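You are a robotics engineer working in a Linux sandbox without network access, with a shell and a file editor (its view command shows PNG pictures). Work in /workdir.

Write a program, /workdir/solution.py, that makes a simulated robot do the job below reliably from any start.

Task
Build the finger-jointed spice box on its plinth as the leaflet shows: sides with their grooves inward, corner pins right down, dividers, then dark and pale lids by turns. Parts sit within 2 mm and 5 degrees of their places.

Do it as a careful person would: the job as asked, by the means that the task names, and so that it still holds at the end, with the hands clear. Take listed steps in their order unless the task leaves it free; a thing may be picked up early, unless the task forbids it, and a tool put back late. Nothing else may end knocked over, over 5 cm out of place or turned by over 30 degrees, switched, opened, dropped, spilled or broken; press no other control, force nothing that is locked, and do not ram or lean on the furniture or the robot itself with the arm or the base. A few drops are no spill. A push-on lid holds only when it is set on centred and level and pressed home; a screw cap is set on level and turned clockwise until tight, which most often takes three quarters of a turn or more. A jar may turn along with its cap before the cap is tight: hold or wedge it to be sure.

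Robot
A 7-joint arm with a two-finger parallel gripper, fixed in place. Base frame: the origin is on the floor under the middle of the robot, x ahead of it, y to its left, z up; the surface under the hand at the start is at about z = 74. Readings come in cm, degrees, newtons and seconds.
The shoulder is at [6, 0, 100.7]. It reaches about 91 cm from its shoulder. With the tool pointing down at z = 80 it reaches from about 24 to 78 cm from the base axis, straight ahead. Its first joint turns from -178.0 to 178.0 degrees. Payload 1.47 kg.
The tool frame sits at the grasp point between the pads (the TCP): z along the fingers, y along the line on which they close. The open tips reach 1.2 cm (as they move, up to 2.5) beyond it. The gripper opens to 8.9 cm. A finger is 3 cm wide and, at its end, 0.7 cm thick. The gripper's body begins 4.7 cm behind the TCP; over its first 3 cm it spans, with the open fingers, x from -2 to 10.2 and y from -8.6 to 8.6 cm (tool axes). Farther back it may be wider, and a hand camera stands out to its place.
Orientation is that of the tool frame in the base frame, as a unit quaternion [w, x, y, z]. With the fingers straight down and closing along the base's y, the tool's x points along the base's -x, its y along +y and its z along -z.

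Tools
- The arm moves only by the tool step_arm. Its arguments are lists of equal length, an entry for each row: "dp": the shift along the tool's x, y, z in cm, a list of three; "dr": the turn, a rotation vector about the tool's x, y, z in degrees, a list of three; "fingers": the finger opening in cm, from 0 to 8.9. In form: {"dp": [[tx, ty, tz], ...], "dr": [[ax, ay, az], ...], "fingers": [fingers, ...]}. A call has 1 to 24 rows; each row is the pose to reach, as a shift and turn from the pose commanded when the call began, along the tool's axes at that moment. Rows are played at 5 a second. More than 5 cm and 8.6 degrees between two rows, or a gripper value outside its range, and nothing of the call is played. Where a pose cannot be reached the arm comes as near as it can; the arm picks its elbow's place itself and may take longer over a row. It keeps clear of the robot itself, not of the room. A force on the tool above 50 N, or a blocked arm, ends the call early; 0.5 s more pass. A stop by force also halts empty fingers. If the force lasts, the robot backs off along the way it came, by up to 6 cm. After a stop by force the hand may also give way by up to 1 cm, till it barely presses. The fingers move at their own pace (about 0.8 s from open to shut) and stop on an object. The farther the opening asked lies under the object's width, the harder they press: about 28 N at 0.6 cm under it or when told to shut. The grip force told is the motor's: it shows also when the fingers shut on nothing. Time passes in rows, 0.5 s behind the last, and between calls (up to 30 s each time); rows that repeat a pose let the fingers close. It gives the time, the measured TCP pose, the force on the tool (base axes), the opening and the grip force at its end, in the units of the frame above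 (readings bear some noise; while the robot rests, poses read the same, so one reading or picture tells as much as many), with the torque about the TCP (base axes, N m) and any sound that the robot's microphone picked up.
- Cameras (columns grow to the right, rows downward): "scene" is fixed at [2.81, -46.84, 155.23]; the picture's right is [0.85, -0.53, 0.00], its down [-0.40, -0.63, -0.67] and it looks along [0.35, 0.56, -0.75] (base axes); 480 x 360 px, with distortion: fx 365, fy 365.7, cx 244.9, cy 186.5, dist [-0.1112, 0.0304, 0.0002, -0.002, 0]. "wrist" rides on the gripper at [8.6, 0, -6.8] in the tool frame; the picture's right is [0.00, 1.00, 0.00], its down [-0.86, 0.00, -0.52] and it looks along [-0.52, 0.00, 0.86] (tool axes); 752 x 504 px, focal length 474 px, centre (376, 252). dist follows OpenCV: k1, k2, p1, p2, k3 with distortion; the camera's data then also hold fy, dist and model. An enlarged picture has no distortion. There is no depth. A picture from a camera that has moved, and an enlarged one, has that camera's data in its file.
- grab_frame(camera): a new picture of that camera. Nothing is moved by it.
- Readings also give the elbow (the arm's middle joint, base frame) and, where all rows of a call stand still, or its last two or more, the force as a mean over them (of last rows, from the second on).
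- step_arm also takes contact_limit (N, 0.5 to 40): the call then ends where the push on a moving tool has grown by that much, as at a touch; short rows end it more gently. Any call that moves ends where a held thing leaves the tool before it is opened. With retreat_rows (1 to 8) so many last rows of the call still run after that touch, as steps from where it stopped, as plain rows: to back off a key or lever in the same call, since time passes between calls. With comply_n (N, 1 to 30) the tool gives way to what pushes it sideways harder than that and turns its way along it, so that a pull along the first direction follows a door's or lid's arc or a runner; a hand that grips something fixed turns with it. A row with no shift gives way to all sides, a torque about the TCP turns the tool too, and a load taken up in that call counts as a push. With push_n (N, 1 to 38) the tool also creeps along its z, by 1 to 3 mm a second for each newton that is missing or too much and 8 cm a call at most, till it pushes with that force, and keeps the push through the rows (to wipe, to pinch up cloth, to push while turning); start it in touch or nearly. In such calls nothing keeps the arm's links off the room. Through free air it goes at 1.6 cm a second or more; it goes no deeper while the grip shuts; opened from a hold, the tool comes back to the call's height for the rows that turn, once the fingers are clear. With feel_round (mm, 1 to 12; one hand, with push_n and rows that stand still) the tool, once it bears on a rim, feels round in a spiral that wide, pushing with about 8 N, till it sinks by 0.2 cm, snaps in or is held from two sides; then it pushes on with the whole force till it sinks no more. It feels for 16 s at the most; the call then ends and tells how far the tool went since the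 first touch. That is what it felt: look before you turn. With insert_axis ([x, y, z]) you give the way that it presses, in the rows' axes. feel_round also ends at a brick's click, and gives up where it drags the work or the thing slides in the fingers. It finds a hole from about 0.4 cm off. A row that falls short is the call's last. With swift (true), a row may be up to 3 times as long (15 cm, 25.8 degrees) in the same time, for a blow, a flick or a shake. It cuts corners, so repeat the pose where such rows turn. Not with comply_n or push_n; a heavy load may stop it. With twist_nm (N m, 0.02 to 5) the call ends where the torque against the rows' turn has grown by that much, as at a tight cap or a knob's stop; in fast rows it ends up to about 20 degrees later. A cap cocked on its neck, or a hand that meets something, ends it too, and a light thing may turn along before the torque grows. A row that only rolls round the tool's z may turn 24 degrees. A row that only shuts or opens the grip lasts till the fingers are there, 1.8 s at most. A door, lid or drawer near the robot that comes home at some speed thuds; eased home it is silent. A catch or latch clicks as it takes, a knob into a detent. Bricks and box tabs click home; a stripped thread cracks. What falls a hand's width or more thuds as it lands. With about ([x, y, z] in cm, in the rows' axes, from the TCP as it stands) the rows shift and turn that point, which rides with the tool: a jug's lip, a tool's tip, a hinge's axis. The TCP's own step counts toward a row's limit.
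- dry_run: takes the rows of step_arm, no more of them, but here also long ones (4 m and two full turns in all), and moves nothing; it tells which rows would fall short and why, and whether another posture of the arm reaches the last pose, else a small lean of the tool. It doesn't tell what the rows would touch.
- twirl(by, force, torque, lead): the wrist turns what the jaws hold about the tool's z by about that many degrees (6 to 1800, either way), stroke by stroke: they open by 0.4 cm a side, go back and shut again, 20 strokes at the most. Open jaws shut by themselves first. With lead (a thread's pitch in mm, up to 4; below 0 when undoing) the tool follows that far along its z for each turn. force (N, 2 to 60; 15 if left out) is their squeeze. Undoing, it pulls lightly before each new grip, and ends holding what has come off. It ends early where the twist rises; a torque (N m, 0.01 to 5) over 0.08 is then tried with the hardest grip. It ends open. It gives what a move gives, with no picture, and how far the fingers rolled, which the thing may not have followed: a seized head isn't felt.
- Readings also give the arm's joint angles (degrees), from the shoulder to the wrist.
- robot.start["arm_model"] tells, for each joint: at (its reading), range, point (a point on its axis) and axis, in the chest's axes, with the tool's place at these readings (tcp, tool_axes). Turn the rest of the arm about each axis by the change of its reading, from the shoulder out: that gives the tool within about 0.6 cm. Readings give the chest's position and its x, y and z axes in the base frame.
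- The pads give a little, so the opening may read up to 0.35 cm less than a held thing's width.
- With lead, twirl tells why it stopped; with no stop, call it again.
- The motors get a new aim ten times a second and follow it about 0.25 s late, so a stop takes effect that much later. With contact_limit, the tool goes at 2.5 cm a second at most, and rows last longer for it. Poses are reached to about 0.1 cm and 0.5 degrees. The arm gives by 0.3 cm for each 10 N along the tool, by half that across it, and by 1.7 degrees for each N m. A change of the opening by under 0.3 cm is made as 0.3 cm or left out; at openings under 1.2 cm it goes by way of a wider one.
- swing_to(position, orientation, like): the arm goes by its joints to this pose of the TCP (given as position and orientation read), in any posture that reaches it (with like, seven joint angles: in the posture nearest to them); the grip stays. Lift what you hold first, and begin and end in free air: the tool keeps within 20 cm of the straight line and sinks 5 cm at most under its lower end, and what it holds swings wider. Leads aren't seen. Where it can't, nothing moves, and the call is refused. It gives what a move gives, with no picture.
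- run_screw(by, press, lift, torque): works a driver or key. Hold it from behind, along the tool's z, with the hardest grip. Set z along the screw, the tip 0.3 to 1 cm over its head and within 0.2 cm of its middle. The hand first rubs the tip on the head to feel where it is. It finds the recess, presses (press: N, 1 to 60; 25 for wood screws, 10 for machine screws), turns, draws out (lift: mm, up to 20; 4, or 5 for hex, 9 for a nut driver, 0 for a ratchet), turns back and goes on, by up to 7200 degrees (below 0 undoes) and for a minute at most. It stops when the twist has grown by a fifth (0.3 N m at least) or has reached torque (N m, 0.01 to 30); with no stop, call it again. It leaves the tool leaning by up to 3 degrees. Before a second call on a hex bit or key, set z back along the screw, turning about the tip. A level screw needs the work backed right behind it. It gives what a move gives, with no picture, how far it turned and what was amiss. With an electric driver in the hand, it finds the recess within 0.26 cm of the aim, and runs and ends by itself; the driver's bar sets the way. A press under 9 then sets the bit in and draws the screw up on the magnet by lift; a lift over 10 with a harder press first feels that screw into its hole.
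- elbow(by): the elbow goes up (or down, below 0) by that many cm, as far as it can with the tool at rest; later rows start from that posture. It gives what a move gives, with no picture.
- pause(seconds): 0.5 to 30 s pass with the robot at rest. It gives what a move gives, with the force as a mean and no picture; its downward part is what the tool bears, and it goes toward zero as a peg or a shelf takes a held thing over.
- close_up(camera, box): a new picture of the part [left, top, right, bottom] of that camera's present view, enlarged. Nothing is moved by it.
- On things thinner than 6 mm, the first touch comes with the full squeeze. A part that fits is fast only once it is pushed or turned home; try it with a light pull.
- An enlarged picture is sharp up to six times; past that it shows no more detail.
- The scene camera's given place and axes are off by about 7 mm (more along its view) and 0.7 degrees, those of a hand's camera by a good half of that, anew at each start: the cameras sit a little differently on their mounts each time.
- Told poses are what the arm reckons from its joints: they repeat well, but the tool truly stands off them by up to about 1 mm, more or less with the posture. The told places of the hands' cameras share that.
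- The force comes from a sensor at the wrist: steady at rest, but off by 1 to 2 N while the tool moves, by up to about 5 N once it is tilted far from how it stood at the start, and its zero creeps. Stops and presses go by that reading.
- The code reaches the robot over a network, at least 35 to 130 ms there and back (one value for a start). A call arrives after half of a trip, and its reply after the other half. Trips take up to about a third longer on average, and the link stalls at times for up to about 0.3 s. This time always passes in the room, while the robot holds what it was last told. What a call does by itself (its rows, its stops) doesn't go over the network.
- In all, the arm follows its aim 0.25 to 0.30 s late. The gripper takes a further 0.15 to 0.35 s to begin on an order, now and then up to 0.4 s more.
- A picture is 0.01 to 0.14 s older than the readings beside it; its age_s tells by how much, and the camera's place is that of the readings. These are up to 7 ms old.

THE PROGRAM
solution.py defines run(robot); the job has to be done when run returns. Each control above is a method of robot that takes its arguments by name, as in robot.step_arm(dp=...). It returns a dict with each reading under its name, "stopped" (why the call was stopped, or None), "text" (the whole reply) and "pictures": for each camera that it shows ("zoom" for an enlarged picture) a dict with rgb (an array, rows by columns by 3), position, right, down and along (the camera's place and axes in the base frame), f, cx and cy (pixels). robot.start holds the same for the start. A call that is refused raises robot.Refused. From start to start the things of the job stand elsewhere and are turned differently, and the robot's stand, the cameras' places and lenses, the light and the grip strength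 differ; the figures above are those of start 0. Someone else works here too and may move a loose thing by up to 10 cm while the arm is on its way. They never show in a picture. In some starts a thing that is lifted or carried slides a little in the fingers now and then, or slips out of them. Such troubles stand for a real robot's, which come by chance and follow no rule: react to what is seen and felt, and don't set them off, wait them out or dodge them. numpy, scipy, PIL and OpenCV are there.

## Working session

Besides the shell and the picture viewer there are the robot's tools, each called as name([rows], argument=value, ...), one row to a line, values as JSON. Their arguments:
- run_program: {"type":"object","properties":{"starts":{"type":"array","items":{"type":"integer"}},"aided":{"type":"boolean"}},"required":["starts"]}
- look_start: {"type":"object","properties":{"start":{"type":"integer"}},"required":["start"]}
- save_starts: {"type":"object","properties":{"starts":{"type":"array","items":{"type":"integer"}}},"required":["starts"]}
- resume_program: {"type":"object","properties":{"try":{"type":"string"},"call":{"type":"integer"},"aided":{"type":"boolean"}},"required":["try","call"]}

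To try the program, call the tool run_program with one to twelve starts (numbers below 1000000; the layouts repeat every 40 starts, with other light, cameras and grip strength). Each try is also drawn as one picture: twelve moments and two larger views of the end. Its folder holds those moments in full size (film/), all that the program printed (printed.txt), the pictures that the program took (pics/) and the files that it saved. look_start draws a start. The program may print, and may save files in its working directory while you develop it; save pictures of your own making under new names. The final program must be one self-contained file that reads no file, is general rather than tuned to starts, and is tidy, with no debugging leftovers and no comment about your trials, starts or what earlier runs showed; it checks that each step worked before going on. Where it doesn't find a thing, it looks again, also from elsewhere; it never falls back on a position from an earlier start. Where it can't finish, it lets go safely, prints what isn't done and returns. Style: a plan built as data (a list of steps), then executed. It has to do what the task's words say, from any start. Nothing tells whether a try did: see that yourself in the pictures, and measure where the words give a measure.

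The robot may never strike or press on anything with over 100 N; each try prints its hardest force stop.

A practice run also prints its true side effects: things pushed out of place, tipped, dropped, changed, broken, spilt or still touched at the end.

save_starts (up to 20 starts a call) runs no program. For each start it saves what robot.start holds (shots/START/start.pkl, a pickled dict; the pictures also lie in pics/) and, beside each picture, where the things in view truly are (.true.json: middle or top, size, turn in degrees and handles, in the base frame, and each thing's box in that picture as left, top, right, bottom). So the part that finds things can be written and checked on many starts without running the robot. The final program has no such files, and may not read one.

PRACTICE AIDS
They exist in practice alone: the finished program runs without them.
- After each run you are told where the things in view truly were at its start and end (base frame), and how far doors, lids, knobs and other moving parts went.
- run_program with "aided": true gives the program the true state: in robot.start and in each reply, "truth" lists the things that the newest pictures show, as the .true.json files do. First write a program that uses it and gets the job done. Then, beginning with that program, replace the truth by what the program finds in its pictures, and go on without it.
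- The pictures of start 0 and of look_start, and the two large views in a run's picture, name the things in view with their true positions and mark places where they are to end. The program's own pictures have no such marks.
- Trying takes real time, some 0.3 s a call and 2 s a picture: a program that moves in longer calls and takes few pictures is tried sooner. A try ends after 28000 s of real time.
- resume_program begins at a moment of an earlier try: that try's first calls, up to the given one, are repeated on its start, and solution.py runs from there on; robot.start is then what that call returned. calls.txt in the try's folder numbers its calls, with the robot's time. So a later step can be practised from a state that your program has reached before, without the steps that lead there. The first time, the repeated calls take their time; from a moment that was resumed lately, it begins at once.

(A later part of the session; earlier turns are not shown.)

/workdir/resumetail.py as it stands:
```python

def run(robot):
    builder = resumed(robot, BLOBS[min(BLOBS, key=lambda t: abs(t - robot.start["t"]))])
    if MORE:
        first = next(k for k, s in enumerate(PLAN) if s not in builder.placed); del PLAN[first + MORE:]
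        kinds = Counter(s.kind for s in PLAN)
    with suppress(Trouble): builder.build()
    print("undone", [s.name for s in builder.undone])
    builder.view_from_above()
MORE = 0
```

```bash
cd /workdir; ls; wc -l src/*; cat build.py; grep -n "def swung" -A60 src/*.py | head -120
```

```text
base.py
build.py
dev.py
devtail.py
droptest.py
e1.py
e2.py
e3.py
e4.py
e5.py
ed.py
entrytest.py
forcedrag.py
inject.py
leantest.py
lg.sh
mont.py
o0.txt
o1.txt
o8.txt
o9.txt
one.py
p1.py
p2.py
p3.py
p4.py
p5.py
p6.py
pics
pk.py
prof.py
resumetail.py
runs
shots
show.py
solution.py
solution_final_backup.py
spreadtest.py
src
src_v1
src_v2
src_v3
src_v4
start0
summ.py
t1.py
t10.py
t11.py
t12.py
t13.py
t14.py
t15.py
t16.py
t17.py
t18.py
t19.py
t2.py
t20.py
t21.py
t22.py
t23.py
t24.py
t25.py
t26.py
t27.py
t28.py
t29.py
t3.py
t30.py
t31.py
t32.py
t32b.py
t33.py
t34.py
t35.py
t36.py
t36b.py
t37.py
t38.py
t39.py
t4.py
t40.py
t41.py
t42.py
t43.py
t44.py
t45.py
t46.py
t47.py
t48.py
t49.py
t5.py
t50.py
t51.py
t52.py
t53.py
t54.py
t55.py
t6.py
t7.py
t8.py
t9.py
tdump.py
tiptest.py
tracktest.py
two.py
   81 src/a_geom.py
  236 src/b_shapes.py
  254 src/c_fit.py
  257 src/d_find.py
  144 src/e_arm.py
  172 src/f_grasp.py
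  271 src/g_survey.py
  474 src/h_job.py
 1889 total
import glob,sys,re,base64,zlib
src=''.join(open(f).read() for f in sorted(glob.glob('/workdir/src/[a-z]_*.py')))
if 'final' in sys.argv:
    src=''.join(l for l in src.splitlines(True) if not l.rstrip().endswith('#D'))
else:
    src+=open('/workdir/devtail.py').read()
    if 'resume' in sys.argv:   # build.py resume RUN N [RUN N ...]
        args=[a for a in sys.argv[2:] if not a.endswith('.py')]; blobs={}
        for run,n in zip(args[::2],map(int,args[1::2])):
            d=sorted(glob.glob(f'/workdir/runs/{run}*'))[-1]
            t=[float(l.split()[-1]) for l in open(d+'/log.txt') if l.startswith('==')]
            blobs[t[n]]=base64.b64encode(zlib.compress(open(f'{d}/state_{n:02d}.pk','rb').read())).decode()
            calls=[l.split() for l in open(d+'/calls.txt') if l[0].isdigit()]
            print(d, 'call', [c for c in calls if float(c[1])<=t[n]+.04][-2:])
        src+=f"\nBLOBS={blobs!r}\n"+open('/workdir/resumetail.py').read()
    for a in sys.argv:
        if a.endswith('.py') and a!=sys.argv[0]: src+=open(a).read()
open('/workdir/solution.py','w').write(src)
compile(src,'s','exec'); print(len(src.splitlines()),'lines')
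src/c_fit.py:230:def swung(pin, pads, view):
src/c_fit.py-231-    """The pose of a pin that may have swung between the pads. It mirrors the room, so its round end is looked for."""
src/c_fit.py-232-    leans = np.arange(-14, 14, 0.2)
src/c_fit.py-233-    poses = [pads @ Pose(R=turn((0, lean, 0))) @ pads.inv @ pin for lean in leans]
src/c_fit.py-234-    ends = np.array([pose((0, 0, 0.45)) for pose in poses])
src/c_fit.py-235-    pixels, radii = view.project(ends), SHANK * view.f / view.camera.inv(ends)[:, 2]
src/c_fit.py-236-    angles = np.radians(heading(pixels[-1] - pixels[0]) + np.linspace(-50, 50, 15))
src/c_fit.py-237-    arc = np.column_stack([np.cos(angles), np.sin(angles)])
src/c_fit.py-238-    inner, outer = (np.log(view.colours(pixels[:, None] + (radii + aside)[:, None, None] * arc) + 20) for aside in (-1.2, 1.2))
src/c_fit.py-239-    steps = np.linalg.norm(outer - inner, axis=2)
src/c_fit.py-240-    passed = np.maximum.accumulate(steps[:, 6:9].mean(1))           # what lies beyond an edge is not the pin
src/c_fit.py-241-    scores = np.sqrt(steps[5:]).mean(1) ** 2 - 1.5 * passed[:-5]
src/c_fit.py-242-    best = 5 + scores.argmax()
src/c_fit.py-243-    log("  lean", leans[best], scores.max())  #D
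src/c_fit.py-244-    return poses[best] if abs(leans[best]) > 1.3 and scores.max() > 0.12 else pin
src/c_fit.py-245-
src/c_fit.py-246-
src/c_fit.py-247-def fit_mount(mount, target, views):
src/c_fit.py-248-    """Fits the camera's mount and a level target together, starting from what each view tells by itself."""
src/c_fit.py-249-    freedom, starts = (1, 1, 1, 0, 0, 2), [Pose((x, y, 0)) for x in (-1, 0, 1) for y in (-1, 0, 1)]
src/c_fit.py-250-    places = [refit(target, target.pose, freedom, [view], [], starts=starts)[1].p for view in views]
src/c_fit.py-251-    rows = np.vstack([np.hstack([np.eye(3), -view.camera.R]) for view in views] + [0.2 * np.eye(6)[3:]])
src/c_fit.py-252-    place, shift = np.linalg.lstsq(rows, np.concatenate(places + [np.zeros(3)]), rcond=None)[0].reshape(2, 3)
src/c_fit.py-253-    target.pose, mount.pose = Pose(place, target.pose.R), mount.pose @ Pose(shift)
src/c_fit.py-254-    return fit({target: freedom, mount: (0.3, 0.3, 0.4, 0.4, 0.4, 0.4)}, views, (), (12, 8, 5, 3, 2, 2))[target]
```

```bash
cd /workdir; cat src/a_geom.py src/b_shapes.py src/c_fit.py
```

```text
"""Builds the finger-jointed spice box: sides, corner pins, dividers and lids.

Every part is found by fitting a model of its edges to pictures of the hand camera, measured
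again in the fingers, put in by feel and checked by sight. Lengths are in cm, angles in degrees.
"""
import itertools
import math
from collections import Counter
from contextlib import suppress
from dataclasses import dataclass, field
from functools import cache, cached_property

import cv2
import numpy as np
from scipy import ndimage
from scipy.spatial.transform import Rotation

UP = np.array([0.0, 0.0, 1.0])


# ---------------------------------------------------------------- poses

def turn(rotvec):
    return Rotation.from_rotvec(rotvec, degrees=True).as_matrix()


def rotvec(matrix):
    return Rotation.from_matrix(matrix).as_rotvec(degrees=True)


def wrap(angle):
    return (angle + 180.0) % 360.0 - 180.0


def heading(vector):
    return math.degrees(math.atan2(vector[1], vector[0]))


def unit(v):
    return v / np.maximum(np.linalg.norm(v, axis=-1, keepdims=True), 1e-9)


class Pose:
    """A rigid frame: origin p, and axes in the columns of R."""

    def __init__(self, p=(0, 0, 0), R=np.eye(3)):
        self.p, self.R = np.array(p, float), np.array(R, float)

    @classmethod
    def flat(cls, x, y, z, yaw=0.0):
        return cls((x, y, z), turn((0, 0, yaw)))

    def __matmul__(self, other):
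        return Pose(self.p + self.R @ other.p, self.R @ other.R)

    def __call__(self, points):
        return np.asarray(points, float) @ self.R.T + self.p

    @property
    def inv(self):
        back = np.linalg.inv(self.R)
        return Pose(-back @ self.p, back)

    @property
    def yaw(self):
        return heading(self.R[:, 0])

    def shifted(self, by):
        return Pose(self.p + by, self.R)

    def about(self, point):
        """The same turn, made about this point and not about the origin."""
        return Pose(point - self.R @ point, self.R)

    def is_near(self, other):
        return np.linalg.norm(self.p - other.p) < 3 and np.linalg.norm(self.R - other.R) < 0.3

    def offset_from(self, other):
        """Shift and turn that lead from other to this pose, in other's axes."""
        step = other.inv @ self
        return step.p, rotvec(step.R)


# ---------------------------------------------------------------- what the things look like

COLOURS = {                                  # lit from above, in shade, and with glare
    "mat": ((90, 140, 140), (52, 82, 82), (130, 180, 180)),
    "dark": ((42, 43, 46), (18, 16, 14), (66, 68, 78)),
    "walnut": ((131, 106, 87), (95, 76, 62), (160, 132, 111)),
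    "pine": ((221, 198, 162), (150, 125, 96), (240, 236, 230)),
    "beech": ((240, 185, 130), (105, 72, 44), (170, 122, 80)),
    "brass": ((131, 107, 39), (60, 50, 20), (170, 140, 60)),
    "blue": ((106, 140, 182), (72, 87, 100), (150, 175, 205)),
}
MATERIALS = list(COLOURS)
DARK, WALNUT = MATERIALS.index("dark"), MATERIALS.index("walnut")
WARM = [MATERIALS.index(material) for material in ("walnut", "pine", "beech", "brass")]
PALETTE = np.array(list(COLOURS.values()), float)
EDGE, HOLE, FLANK = range(3)
CHAMFER = 0.06


def block(x, y, z):
    """A box from three ranges; a single number stands for a range about zero."""
    spans = [(-s / 2, s / 2) if np.isscalar(s) else s for s in (x, y, z)]
    return np.array(spans, float).T


def surface(box, spacing=1.5):
    """Points spread over the faces of a box."""
    axes = [np.linspace(a, b, 2 + int((b - a) / spacing)) for a, b in box.T]
    points = np.array(list(itertools.product(*axes)))
    return points[np.isclose(points[:, None], box).any((1, 2))]


class Shape:
    """Solid boxes, which hide things, and points along the edges, which are looked for in pictures.

    An edge point is a row of: place, direction, the normals of its two faces, radius, kind, material.
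    """

    def __init__(self):
        self.boxes, self.box_material, self.edges = np.zeros((0, 2, 3)), np.zeros(0, int), np.zeros((0, 15))

    def _edges(self, place, along, a, b, radius, kind, material):
        columns = [np.broadcast_to(v, place.shape) for v in (place, along, a, b)]
        tail = np.broadcast_to([radius, kind, MATERIALS.index(material)], (len(place), 3))
        self.edges = np.vstack([self.edges, np.hstack(columns + [tail])])

    def solid(self, material, boxes):
        self.boxes = np.concatenate([self.boxes, boxes])
        self.box_material = np.append(self.box_material, [MATERIALS.index(material)] * len(boxes))
        return self

    @cached_property
    def corners(self):
        return np.array(list(itertools.product(*zip(self.boxes.min((0, 1)), self.boxes.max((0, 1))))))

    @cached_property
    def middle(self):
        return self.corners.mean(0)

    @cached_property
    def size(self):
        return np.ptp(self.corners, axis=0)

    def contains(self, points):
        inside = (points[:, None] > self.boxes[:, 0]) & (points[:, None] < self.boxes[:, 1])
        return inside.all(2).any(1)

    def board(self, material, boxes, chamfer=CHAMFER, spacing=0.25):
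        """Boxes that join to one piece, with the outer edges of that piece."""
        self.solid(material, boxes)
        axes = np.eye(3)
        for box, k, i, j in itertools.product(boxes, range(3), (0, 1), (0, 1)):
            u, v, length = (k + 1) % 3, (k + 2) % 3, box[1, k] - box[0, k]
            count = max(4, round(length / spacing))
            place = np.zeros((count, 3))
            place[:, k] = box[0, k] + length * (np.arange(count) + 1) / (count + 1)
            place[:, u], place[:, v] = box[i, u], box[j, v]
            a, b = axes[u] * (2 * i - 1), axes[v] * (2 * j - 1)
            covered = [self.contains(place + 0.01 * d) for d in (a + b, a - b, b - a)]
            self._edges(place[~np.any(covered, 0)], axes[k], a, b, chamfer, EDGE, material)
        return self

    def _ring(self, centre, radius, count):
        angle = np.arange(count) * 2 * np.pi / count
        out = np.column_stack([np.cos(angle), np.sin(angle), np.zeros(count)])
        return np.array(centre) + radius * out, np.cross(UP, out), out

    def holes(self, material, centres, radius):
        for centre in centres:
            place, along, out = self._ring(centre, radius, 24)
            self._edges(place, along, UP, -out, 0.0, HOLE, material)
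        return self

    def rod(self, material, radius, low, high, chamfer=0.0, rims=(1,)):
        """An upright cylinder on the shape's axis; rims tells which of its ends are free."""
        self.solid(material, [block(1.6 * radius, 1.6 * radius, (low, high))])
        z = np.arange(low + 0.2, high - 0.15, 0.25)
        for side in (-1, 1):
            self._edges(z[:, None] * UP, side * UP, UP, UP, radius, FLANK, material)
        for end in rims:
            place, along, out = self._ring((0, 0, high if end > 0 else low), radius, 32)
            self._edges(place, along, end * UP, out, chamfer, EDGE, material)
        return self


WALL, HEIGHT, PLY = 1.4, 6.0, 0.5            # thickness and height of a side, thickness of a divider
LENGTH, WIDTH, BAY = 24.3, 13.2, 5.5         # the box from outside, and the pitch of its bays
GROOVE, GROOVE_DEPTH, JOINT_DEPTH, BORE = 0.62, 0.4, 1.44, 0.362
FLOOR, LEDGE = 0.5, 2.3                      # the raised floor over the ledge, the ledge over the bench
RACK_TOP = 1.8
CORNER = np.array([LENGTH - WALL, WIDTH - WALL]) / 2
CORNERS = [(sx * CORNER[0], sy * CORNER[1]) for sx in (1, -1) for sy in (1, -1)]
CROSSINGS = (-BAY, 0.0, BAY)
PIN_LENGTH, PIN_HEAD, SHANK = 8.5, 1.6, 0.285
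LID_TOP, LID_PLUG, KNOB, KNOB_TOP = 1.3, 0.6, 0.79, 3.25


def between(half, cuts):
    """The stretches of a length that remain between grooves or slots."""
    marks = [-half] + [c + s * GROOVE / 2 for c in cuts for s in (-1, 1)] + [half]
    return list(zip(marks[::2], marks[1::2]))


def side_shape(length, grooves, fingers):
    """x runs along a side, y points out of its grooved face, z up from its foot."""
    half, back = length / 2 - JOINT_DEPTH, WALL / 2 - GROOVE_DEPTH
    boxes = [block(2 * half, (-WALL / 2, back), (0, HEIGHT))]
    boxes += [block(span, (back, WALL / 2), (0, HEIGHT)) for span in between(half, grooves)]
    boxes += [block(span, WALL, z) for z in fingers for span in ((half, length / 2), (-length / 2, -half))]
    bores = [(s * (length - WALL) / 2, 0, fingers[-1][1]) for s in (-1, 1)]
    return Shape().board("pine", boxes).holes("pine", bores, BORE)


def divider_shape(length, height, slots, slotted, whole):
    boxes = [block(length, PLY, whole)] + [block(span, PLY, slotted) for span in between(length / 2, slots)]
    return Shape().board("beech", boxes)


def pin_shape():
    neck = PIN_LENGTH - PIN_HEAD
    shape = Shape().rod("brass", 0.11, 0, 0.3, rims=(-1,)).rod("brass", SHANK, 0.45, neck, rims=(-1,))
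    return shape.rod("brass", 0.55, neck, PIN_LENGTH - 0.12, rims=(-1,)).rod("brass", 0.43, PIN_LENGTH - 0.12, PIN_LENGTH)


def lid_shape(material):
    shape = Shape().board(material, [block(10.8, 5.4, (LID_PLUG, LID_TOP))], 0.08)
    shape.solid(material, [block(10.16, 4.76, (0, LID_PLUG))])
    return shape.rod("beech", KNOB, LID_TOP, KNOB_TOP, 0.16)


def plinth_shape():
    """The origin lies on the ledge that the sides stand on, x runs along the box."""
    shape = Shape().board("dark", [block(30.03, 18.98, (-LEDGE, -0.88))], 0.0, 0.5)
    shape.board("walnut", [block(25.5, 14.4, (-0.88, 0))], spacing=0.5)
    shape.edges = shape.edges[shape.edges[:, [8, 11]].max(1) > 0.5]
    shape.solid("walnut", [block(21.4, 10.3, (0, FLOOR))])
    return shape.holes("walnut", [(x, y, 0) for x, y in CORNERS], BORE)


def leaflet_shape():
    """The room that the leaning leaflet takes up; the origin is the middle of its foot edge."""
    steps = np.arange(0, 27, 3.0)
    return Shape().solid("pine", [block(43.0, (-20.0, -z / 2), (z, z + 3)) for z in steps])


def hand_shape(width):
    """The fingers at this opening, a little oversize, in the tool's frame."""
    tip = finger_tip(width) + 0.1
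    tiers = ((3.2, 0.85, tip), (2.6, 1.7, tip - 0.7), (3.2, 3.0, tip - 3.6))
    return Shape().solid("dark", [block(across, sorted((s * width / 2, s * (width / 2 + thick))), (-4.7, end))
                                  for across, thick, end in tiers for s in (-1, 1)])


def finger_tip(width):
    """How far the fingers reach beyond the grasp point; they swing on an arc."""
    return 2.63 - 0.0255 * (width - 1.85) ** 2


SHAPES = {
    "long side": side_shape(LENGTH, CROSSINGS, ((0, 1.16), (2.44, 3.56), (4.84, HEIGHT))),
    "short side": side_shape(WIDTH, (0.0,), ((1.24, 2.36), (3.64, 4.76))),
    "long divider": divider_shape(22.1, 4.7, CROSSINGS, (2.3, 4.7), (0, 2.3)),
    "cross divider": divider_shape(11.0, 5.5, (0.0,), (0, 2.4), (2.4, 5.5)),
    "pin": pin_shape(),
    "dark lid": lid_shape("walnut"),
    "pale lid": lid_shape("pine"),
    "plinth": plinth_shape(),
    "leaflet": leaflet_shape(),
    "bench": Shape().solid("mat", [block(400.0, 400.0, (-10.0, 0.0))]),
    "rack": Shape().board("dark", [block(26.2, 27.0, (-0.4, 1.4))], 0.0, 0.5),
    "small rack": Shape().board("dark", [block(12.8, 13.2, (-0.4, 1.4))], 0.0, 0.5),
    "slot": Shape().solid("dark", [block(27.0, 5.7, (-0.4, 1.4))]),         # a stand is the share of a rack for one part
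    "small slot": Shape().solid("dark", [block(13.2, 4.8, (-0.4, 1.4))]),
    "pin block": Shape().solid("dark", [block(4.2, 4.2, (-0.6, 3.0))]),
    "mat": Shape(),
    "robot": Shape().solid("pine", [block(15.0, 15.0, (-30.0, 8.0))]),
}


@dataclass(eq=False)
class Body:
    kind: str
    pose: Pose
    shape: Shape = None
    riders: list = field(default_factory=list)      # the bodies that move with it
    stand: "Body" = None                            # where a part stood at first

    def __post_init__(self):
        self.shape = self.shape or SHAPES[self.kind]

    def put(self, pose):
        for rider in self.riders:
            rider.pose = pose @ self.pose.inv @ rider.pose
        self.pose = pose

    @property
    def middle(self):
        return self.pose(self.shape.middle)

    def distance_from(self, pose):
        """How far its farthest corner is from where it would be at that pose."""
        return np.linalg.norm(self.pose(self.shape.corners) - pose(self.shape.corners), axis=1).max()


def clearance(points, bodies):
    """The least distance from the points to the bodies, if that is small; below zero inside them."""
    least = 9.0
    for body in bodies:
        local = (points - body.pose.p) @ body.pose.R
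        local = local[(np.abs(local - body.shape.middle) < body.shape.size / 2 + 3).all(1), None]
        if len(local):
            outside = np.maximum(body.shape.boxes[:, 0] - local, local - body.shape.boxes[:, 1])
            least = (np.linalg.norm(np.maximum(outside, 0), axis=2) + np.minimum(outside.max(2), 0)).min(initial=least)
    return least


# ---------------------------------------------------------------- fitting models to pictures

def camera_of(picture):
    axes = np.column_stack([picture[k] for k in ("right", "down", "along")])
    return Pose(picture["position"], Rotation.from_matrix(axes).as_matrix())


class View:
    """A picture of the hand camera, with the tool's pose and opening at that moment."""

    def __init__(self, picture, tool, width, mount):
        self.rgb = picture["rgb"]
        self.smooth = cv2.GaussianBlur(self.rgb.astype(np.float32), (0, 0), 0.7)
        self.f, self.centre = picture["f"], np.array([picture["cx"], picture["cy"]]) - 0.5
        self.told, self.tool, self.mount = camera_of(picture), tool, mount
        self.hand = Body("hand", tool, hand_shape(width))
        self.truth = getattr(View, "truth", None)  #D

    @cached_property
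    def materials(self):
        """For each pixel the material nearest in colour, taking the mat as the white balance."""
        colour = self.smooth + 8.0
        red, green, blue = np.moveaxis(colour, -1, 0)
        teal = (green > 1.25 * red) & (blue < 1.15 * green) & (green > 50)
        if teal.mean() < 0.03:
            return np.full(teal.shape, -1)
        expected = np.minimum((PALETTE + 8.0) * np.median(colour[teal], 0) / (PALETTE[0, 0] + 8.0), 260.0)
        weights = np.array([[1, -1, 0], [0, -1, 1], [0, 0.22, 0]], np.float32).T
        features, samples = np.log(colour) @ weights, np.log(expected.reshape(-1, 3)) @ weights
        return (np.square(samples).sum(1) - 2 * features @ samples.T).argmin(-1) // PALETTE.shape[1]

    @property
    def camera(self):
        return self.told @ self.mount.pose

    def project(self, points):
        local = self.camera.inv(points)
        return self.centre + self.f * local[..., :2] / np.maximum(local[..., 2:], 0.1)

    def shows(self, pixels, margin=0):
        size = np.array(self.rgb.shape[1::-1])
        return ((pixels >= margin) & (pixels < size - 1 - margin)).all(-1)

    def has(self, material, points):
        """Whether the material shows at any of these points."""
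        columns, rows = np.round(self.project(points)).astype(int).T
        return MATERIALS.index(material) in self.materials[rows, columns]

    def colours(self, pixels):
        grid = pixels.reshape(-1, pixels.shape[-2], 2).astype(np.float32)
        found = cv2.remap(self.smooth, grid, None, cv2.INTER_LINEAR, borderMode=cv2.BORDER_REPLICATE)
        return found.reshape(pixels.shape[:-1] + (3,))


def cast(origin, targets, bodies):
    """For rays from origin through targets: the distance to the first body hit, and its material."""
    rays = unit(targets - origin)
    nearest, material = np.full(len(rays), np.inf), np.zeros(len(rays), int)
    for body in bodies:
        middle = body.middle - origin
        near = np.nonzero(middle @ middle - (rays @ middle) ** 2 < body.shape.size @ body.shape.size / 4)[0]
        if not len(near):
            continue
        local = rays[near] @ body.pose.R
        local[np.abs(local) < 1e-9] = 1e-9
        t = (body.shape.boxes - body.pose.inv(origin))[None] / local[:, None, None]
        enter, leave = t.min(2).max(2), t.max(2).min(2)
        enter[(enter > leave) | (enter < 0)] = np.inf
        first = enter.min(1)
        closer = first < nearest[near]
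        nearest[near[closer]] = first[closer]
        material[near[closer]] = body.shape.box_material[enter.argmin(1)[closer]]
    return nearest, material


@dataclass
class Outline:
    """The edge points of a body that one view shows, and where the picture has them."""
    body: Body
    view: View
    local: np.ndarray       # in the body's frame
    normal: np.ndarray      # in the picture, away from the body
    contrast: np.ndarray    # the change of colour to expect along the normal
    either: np.ndarray      # whether that change may also be the other way round
    weight: np.ndarray
    lengthwise: np.ndarray  # whether the edge runs along the body
    seen: np.ndarray = None
    found: np.ndarray = None

    def pixels(self):
        return self.view.project(self.body.pose(self.local))

    def search(self, reach):
        """Looks for each edge within reach pixels along its normal."""
        steps = np.arange(-reach - 1.5, reach + 1.6, 0.5)
        start, along = self.pixels(), self.normal[:, ::-1] * (1, -1)
        lines = start[:, None] + steps[:, None] * self.normal[:, None]
        colours = sum(self.view.colours(lines + k * along[:, None]) for k in (-1, 0, 1)) / 3
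        profile = np.einsum("nsc,nc->ns", colours, self.contrast)
        slope, steps = (profile[:, 3:] - profile[:, :-3]) / 1.5, steps[:-3] + 0.75
        slope[self.either] = np.abs(slope[self.either])
        mid = slope[:, 1:-1]
        peaks = np.where((mid >= slope[:, :-2]) & (mid > slope[:, 2:]), mid, 0)
        best = (peaks * np.exp(-0.5 * (steps[1:-1] / reach) ** 2)).argmax(1)
        rows = np.arange(len(best))
        before, top, after = (slope[rows, best + k] for k in range(3))
        shift = steps[best + 1] + 0.25 * (before - after) / np.minimum(before - 2 * top + after, -1e-6)
        self.found = peaks[rows, best] > 3.0
        self.seen = start + np.where(self.found, shift, 0)[:, None] * self.normal

    def misses(self):
        return ((self.seen - self.pixels()) * self.normal).sum(1)


def outline(body, view, scene):
    """Works out which edges of a body show in a view, and against what."""
    e, eye = body.shape.edges, view.camera.p
    place, along, a, b = e[:, 0:3], e[:, 3:6], e[:, 6:9], e[:, 9:12]
    radius, kind, material = e[:, 12:13], e[:, 13], e[:, 14].astype(int)
    ray = unit(place - body.pose.inv(eye))
    face_a, face_b = -(ray * a).sum(1), -(ray * b).sum(1)
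    crease = (face_a > 0) & (face_b > 0) & (kind != FLANK)
    up = body.pose.R[2]
    top_a, top_b = (a @ up > 0.7) & (face_a > 0.2), (b @ up > 0.7) & (face_b > 0.2)
    keep = np.where(crease | (kind == HOLE), top_a | top_b, (face_a > 0) | (face_b > 0)) | (kind == FLANK)
    out = unit(np.cross(along, ray))
    away = np.where(crease[:, None], np.where(top_a[:, None], b, a), a + b)
    out[(kind != FLANK) & ((out * away).sum(1) < 0)] *= -1
    inset = np.where(((out * a).sum(1) < (out * b).sum(1))[:, None], a, b)
    inset = np.where(crease[:, None], (a + b) / 2, inset)
    local = np.where((kind == FLANK)[:, None], place + radius * out, place - radius * inset)
    keep &= np.linalg.norm(np.cross(along, ray), axis=1) > 0.25
    keep &= view.shows(view.project(body.pose(local)), 4)
    local, out, along, kind, material, crease = (v[keep] for v in (local, out, along, kind, material, crease))

    points, out = body.pose(local), out @ body.pose.R.T
    depth = np.linalg.norm(points - eye, axis=1)
    others = [other for other in scene if other is not body] + [view.hand]
    gap = out * (0.04 + 2.5 * depth[:, None] / view.f)
    behind, backdrop = cast(eye, points + gap, others + [body])
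    hidden = cast(eye, points + 0.3 * gap, [body])[0] < depth - 0.6
    for probe in (points + gap, points - gap):
        hidden |= cast(eye, probe, others)[0] < depth - 0.25
    alike = crease | (kind == HOLE) | (backdrop == material)
    on_top = (top_a | top_b)[keep] & (kind != FLANK)
    contrast, shadow = PALETTE[backdrop, 0] - PALETTE[material, 1 - on_top], unit(PALETTE[backdrop, 0])
    darkening = (unit(contrast) * shadow).sum(1)
    by_hue = (backdrop == 0) & (darkening > 0) & (material != DARK)     # else a shadow would pass for the edge
    contrast = unit(contrast) - shadow * (darkening * by_hue)[:, None]
    contrast[alike] = -1
    contrast[~alike & np.isinf(behind) & (unit(points - eye)[:, 2] > -0.4)] = 1        # the room is lighter than a shaded face
    either = (material == WALNUT) & np.isin(backdrop, WARM) & (behind > depth + 1.2)    # its shadow is darker than it is
    weight = np.where(kind == HOLE, 1.0, np.where(alike, on_top * np.where(crease, 0.3, 0.8), 1.0))
    pixels = view.project(points)
    tangent = unit(view.project(points + 0.01 * along @ body.pose.R.T) - pixels)
    normal = tangent[:, ::-1] * (1, -1)
    normal[((view.project(points + 0.01 * out) - pixels) * normal).sum(1) < 0] *= -1
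    lengthwise = np.abs(along[:, body.shape.size.argmax()]) > 0.99
    use = ~hidden & (weight > 0) & ~(crease & (material == DARK))
    return Outline(body, view, local[use], normal[use], unit(contrast[use]), either[use], weight[use], lengthwise[use])


def jacobian(line, frame):
    """How far the outline's points move along their normals as frame shifts and turns about itself."""
    camera, points = line.view.camera, line.body.pose(line.local)
    c = camera.inv(points)
    slope = np.column_stack([line.normal, -(line.normal * c[:, :2]).sum(1) / c[:, 2]]) * line.view.f / c[:, 2:]
    slope = slope @ camera.R.T @ frame.R
    return np.hstack([slope, np.radians(np.cross(frame.inv(points), slope))])


def fit(free, views, scene=(), reaches=(8, 5, 3, 2)):
    """Moves the free bodies till their edges lie on those in the views.

    free maps a body (or the camera's mount) to how far it may be off along and about its own axes.
    Returns, for each body, the share of its edges that the pictures confirm.
    """
    bodies = list(free)
    shown = list(dict.fromkeys(b for body in bodies for b in [body] + body.riders if len(b.shape.boxes)))
    scene = list(dict.fromkeys(shown + list(scene)))
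    priors = [body.pose for body in bodies]
    stiffness = np.concatenate([1 / np.maximum(free[body], 1e-4) ** 2 for body in bodies])
    for reach in reaches:
        lines = [outline(body, view, scene) for body in shown if len(body.shape.edges) for view in views]
        lines = [line for line in lines if len(line.local)]
        for line in lines:
            line.search(reach)
        for scale in (reach / 2, reach / 3, reach / 4):
            strayed = np.concatenate([np.concatenate(b.pose.offset_from(p)) for b, p in zip(bodies, priors)])
            matrix, pull = np.diag(stiffness), -stiffness * strayed
            for line in lines:
                miss, rows = line.misses(), np.zeros((len(line.local), len(stiffness)))
                for k, body in enumerate(bodies):
                    if line.body is body or line.body in body.riders:
                        rows[:, 6 * k:6 * k + 6] = jacobian(line, body.pose)
                    elif body.kind == "mount":
                        rows[:, 6 * k:6 * k + 6] = -jacobian(line, line.view.camera)
                weight = line.weight * line.found / (1 + (miss / scale) ** 2) ** 2
                matrix += rows.T @ (rows * weight[:, None])
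                pull += rows.T @ (weight * miss)
            for body, step in zip(bodies, np.linalg.solve(matrix, pull).reshape(-1, 6)):
                body.put(body.pose @ Pose(step[:3], turn(step[3:])))
    return {body: confirmed([line for line in lines if line.body is body]) for body in shown}


def confirmed(lines):
    """The share of a body's edges that were found in place; edges along it and across it count alike."""
    if not lines:
        return 0.0
    weight = np.concatenate([line.weight for line in lines])
    lengthwise = np.concatenate([line.lengthwise for line in lines])
    good = weight * np.concatenate([line.found & (np.abs(line.misses()) < 1.5) for line in lines])
    groups = [(good[group].sum(), weight[group].sum()) for group in (lengthwise, ~lengthwise)]
    return sum(g / max(w, 5.0) for g, w in groups) / max(sum(min(w / 5.0, 1.0) for _, w in groups), 1.0)


def refit(part, frame, freedom, views, scene, reaches=(14, 8, 5, 3, 2), starts=(Pose(),)):
    """Fits a part that moves with frame, from several starts in that frame. Returns the best support and pose."""
    results = []
    for start in starts:
        copy = Body(part.kind, part.pose)
        carrier = Body("frame", frame, Shape(), riders=[copy])
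        carrier.put(frame @ start)
        results.append((fit({carrier: freedom}, views, [b for b in scene if b is not part], reaches)[copy], copy.pose))
    return max(results, key=lambda result: result[0])


def swung(pin, pads, view):
    """The pose of a pin that may have swung between the pads. It mirrors the room, so its round end is looked for."""
    leans = np.arange(-14, 14, 0.2)
    poses = [pads @ Pose(R=turn((0, lean, 0))) @ pads.inv @ pin for lean in leans]
    ends = np.array([pose((0, 0, 0.45)) for pose in poses])
    pixels, radii = view.project(ends), SHANK * view.f / view.camera.inv(ends)[:, 2]
    angles = np.radians(heading(pixels[-1] - pixels[0]) + np.linspace(-50, 50, 15))
    arc = np.column_stack([np.cos(angles), np.sin(angles)])
    inner, outer = (np.log(view.colours(pixels[:, None] + (radii + aside)[:, None, None] * arc) + 20) for aside in (-1.2, 1.2))
    steps = np.linalg.norm(outer - inner, axis=2)
    passed = np.maximum.accumulate(steps[:, 6:9].mean(1))           # what lies beyond an edge is not the pin
    scores = np.sqrt(steps[5:]).mean(1) ** 2 - 1.5 * passed[:-5]
    best = 5 + scores.argmax()
    log("  lean", leans[best], scores.max())  #D
    return poses[best] if abs(leans[best]) > 1.3 and scores.max() > 0.12 else pin


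def fit_mount(mount, target, views):
    """Fits the camera's mount and a level target together, starting from what each view tells by itself."""
    freedom, starts = (1, 1, 1, 0, 0, 2), [Pose((x, y, 0)) for x in (-1, 0, 1) for y in (-1, 0, 1)]
    places = [refit(target, target.pose, freedom, [view], [], starts=starts)[1].p for view in views]
    rows = np.vstack([np.hstack([np.eye(3), -view.camera.R]) for view in views] + [0.2 * np.eye(6)[3:]])
    place, shift = np.linalg.lstsq(rows, np.concatenate(places + [np.zeros(3)]), rcond=None)[0].reshape(2, 3)
    target.pose, mount.pose = Pose(place, target.pose.R), mount.pose @ Pose(shift)
    return fit({target: freedom, mount: (0.3, 0.3, 0.4, 0.4, 0.4, 0.4)}, views, (), (12, 8, 5, 3, 2, 2))[target]
```

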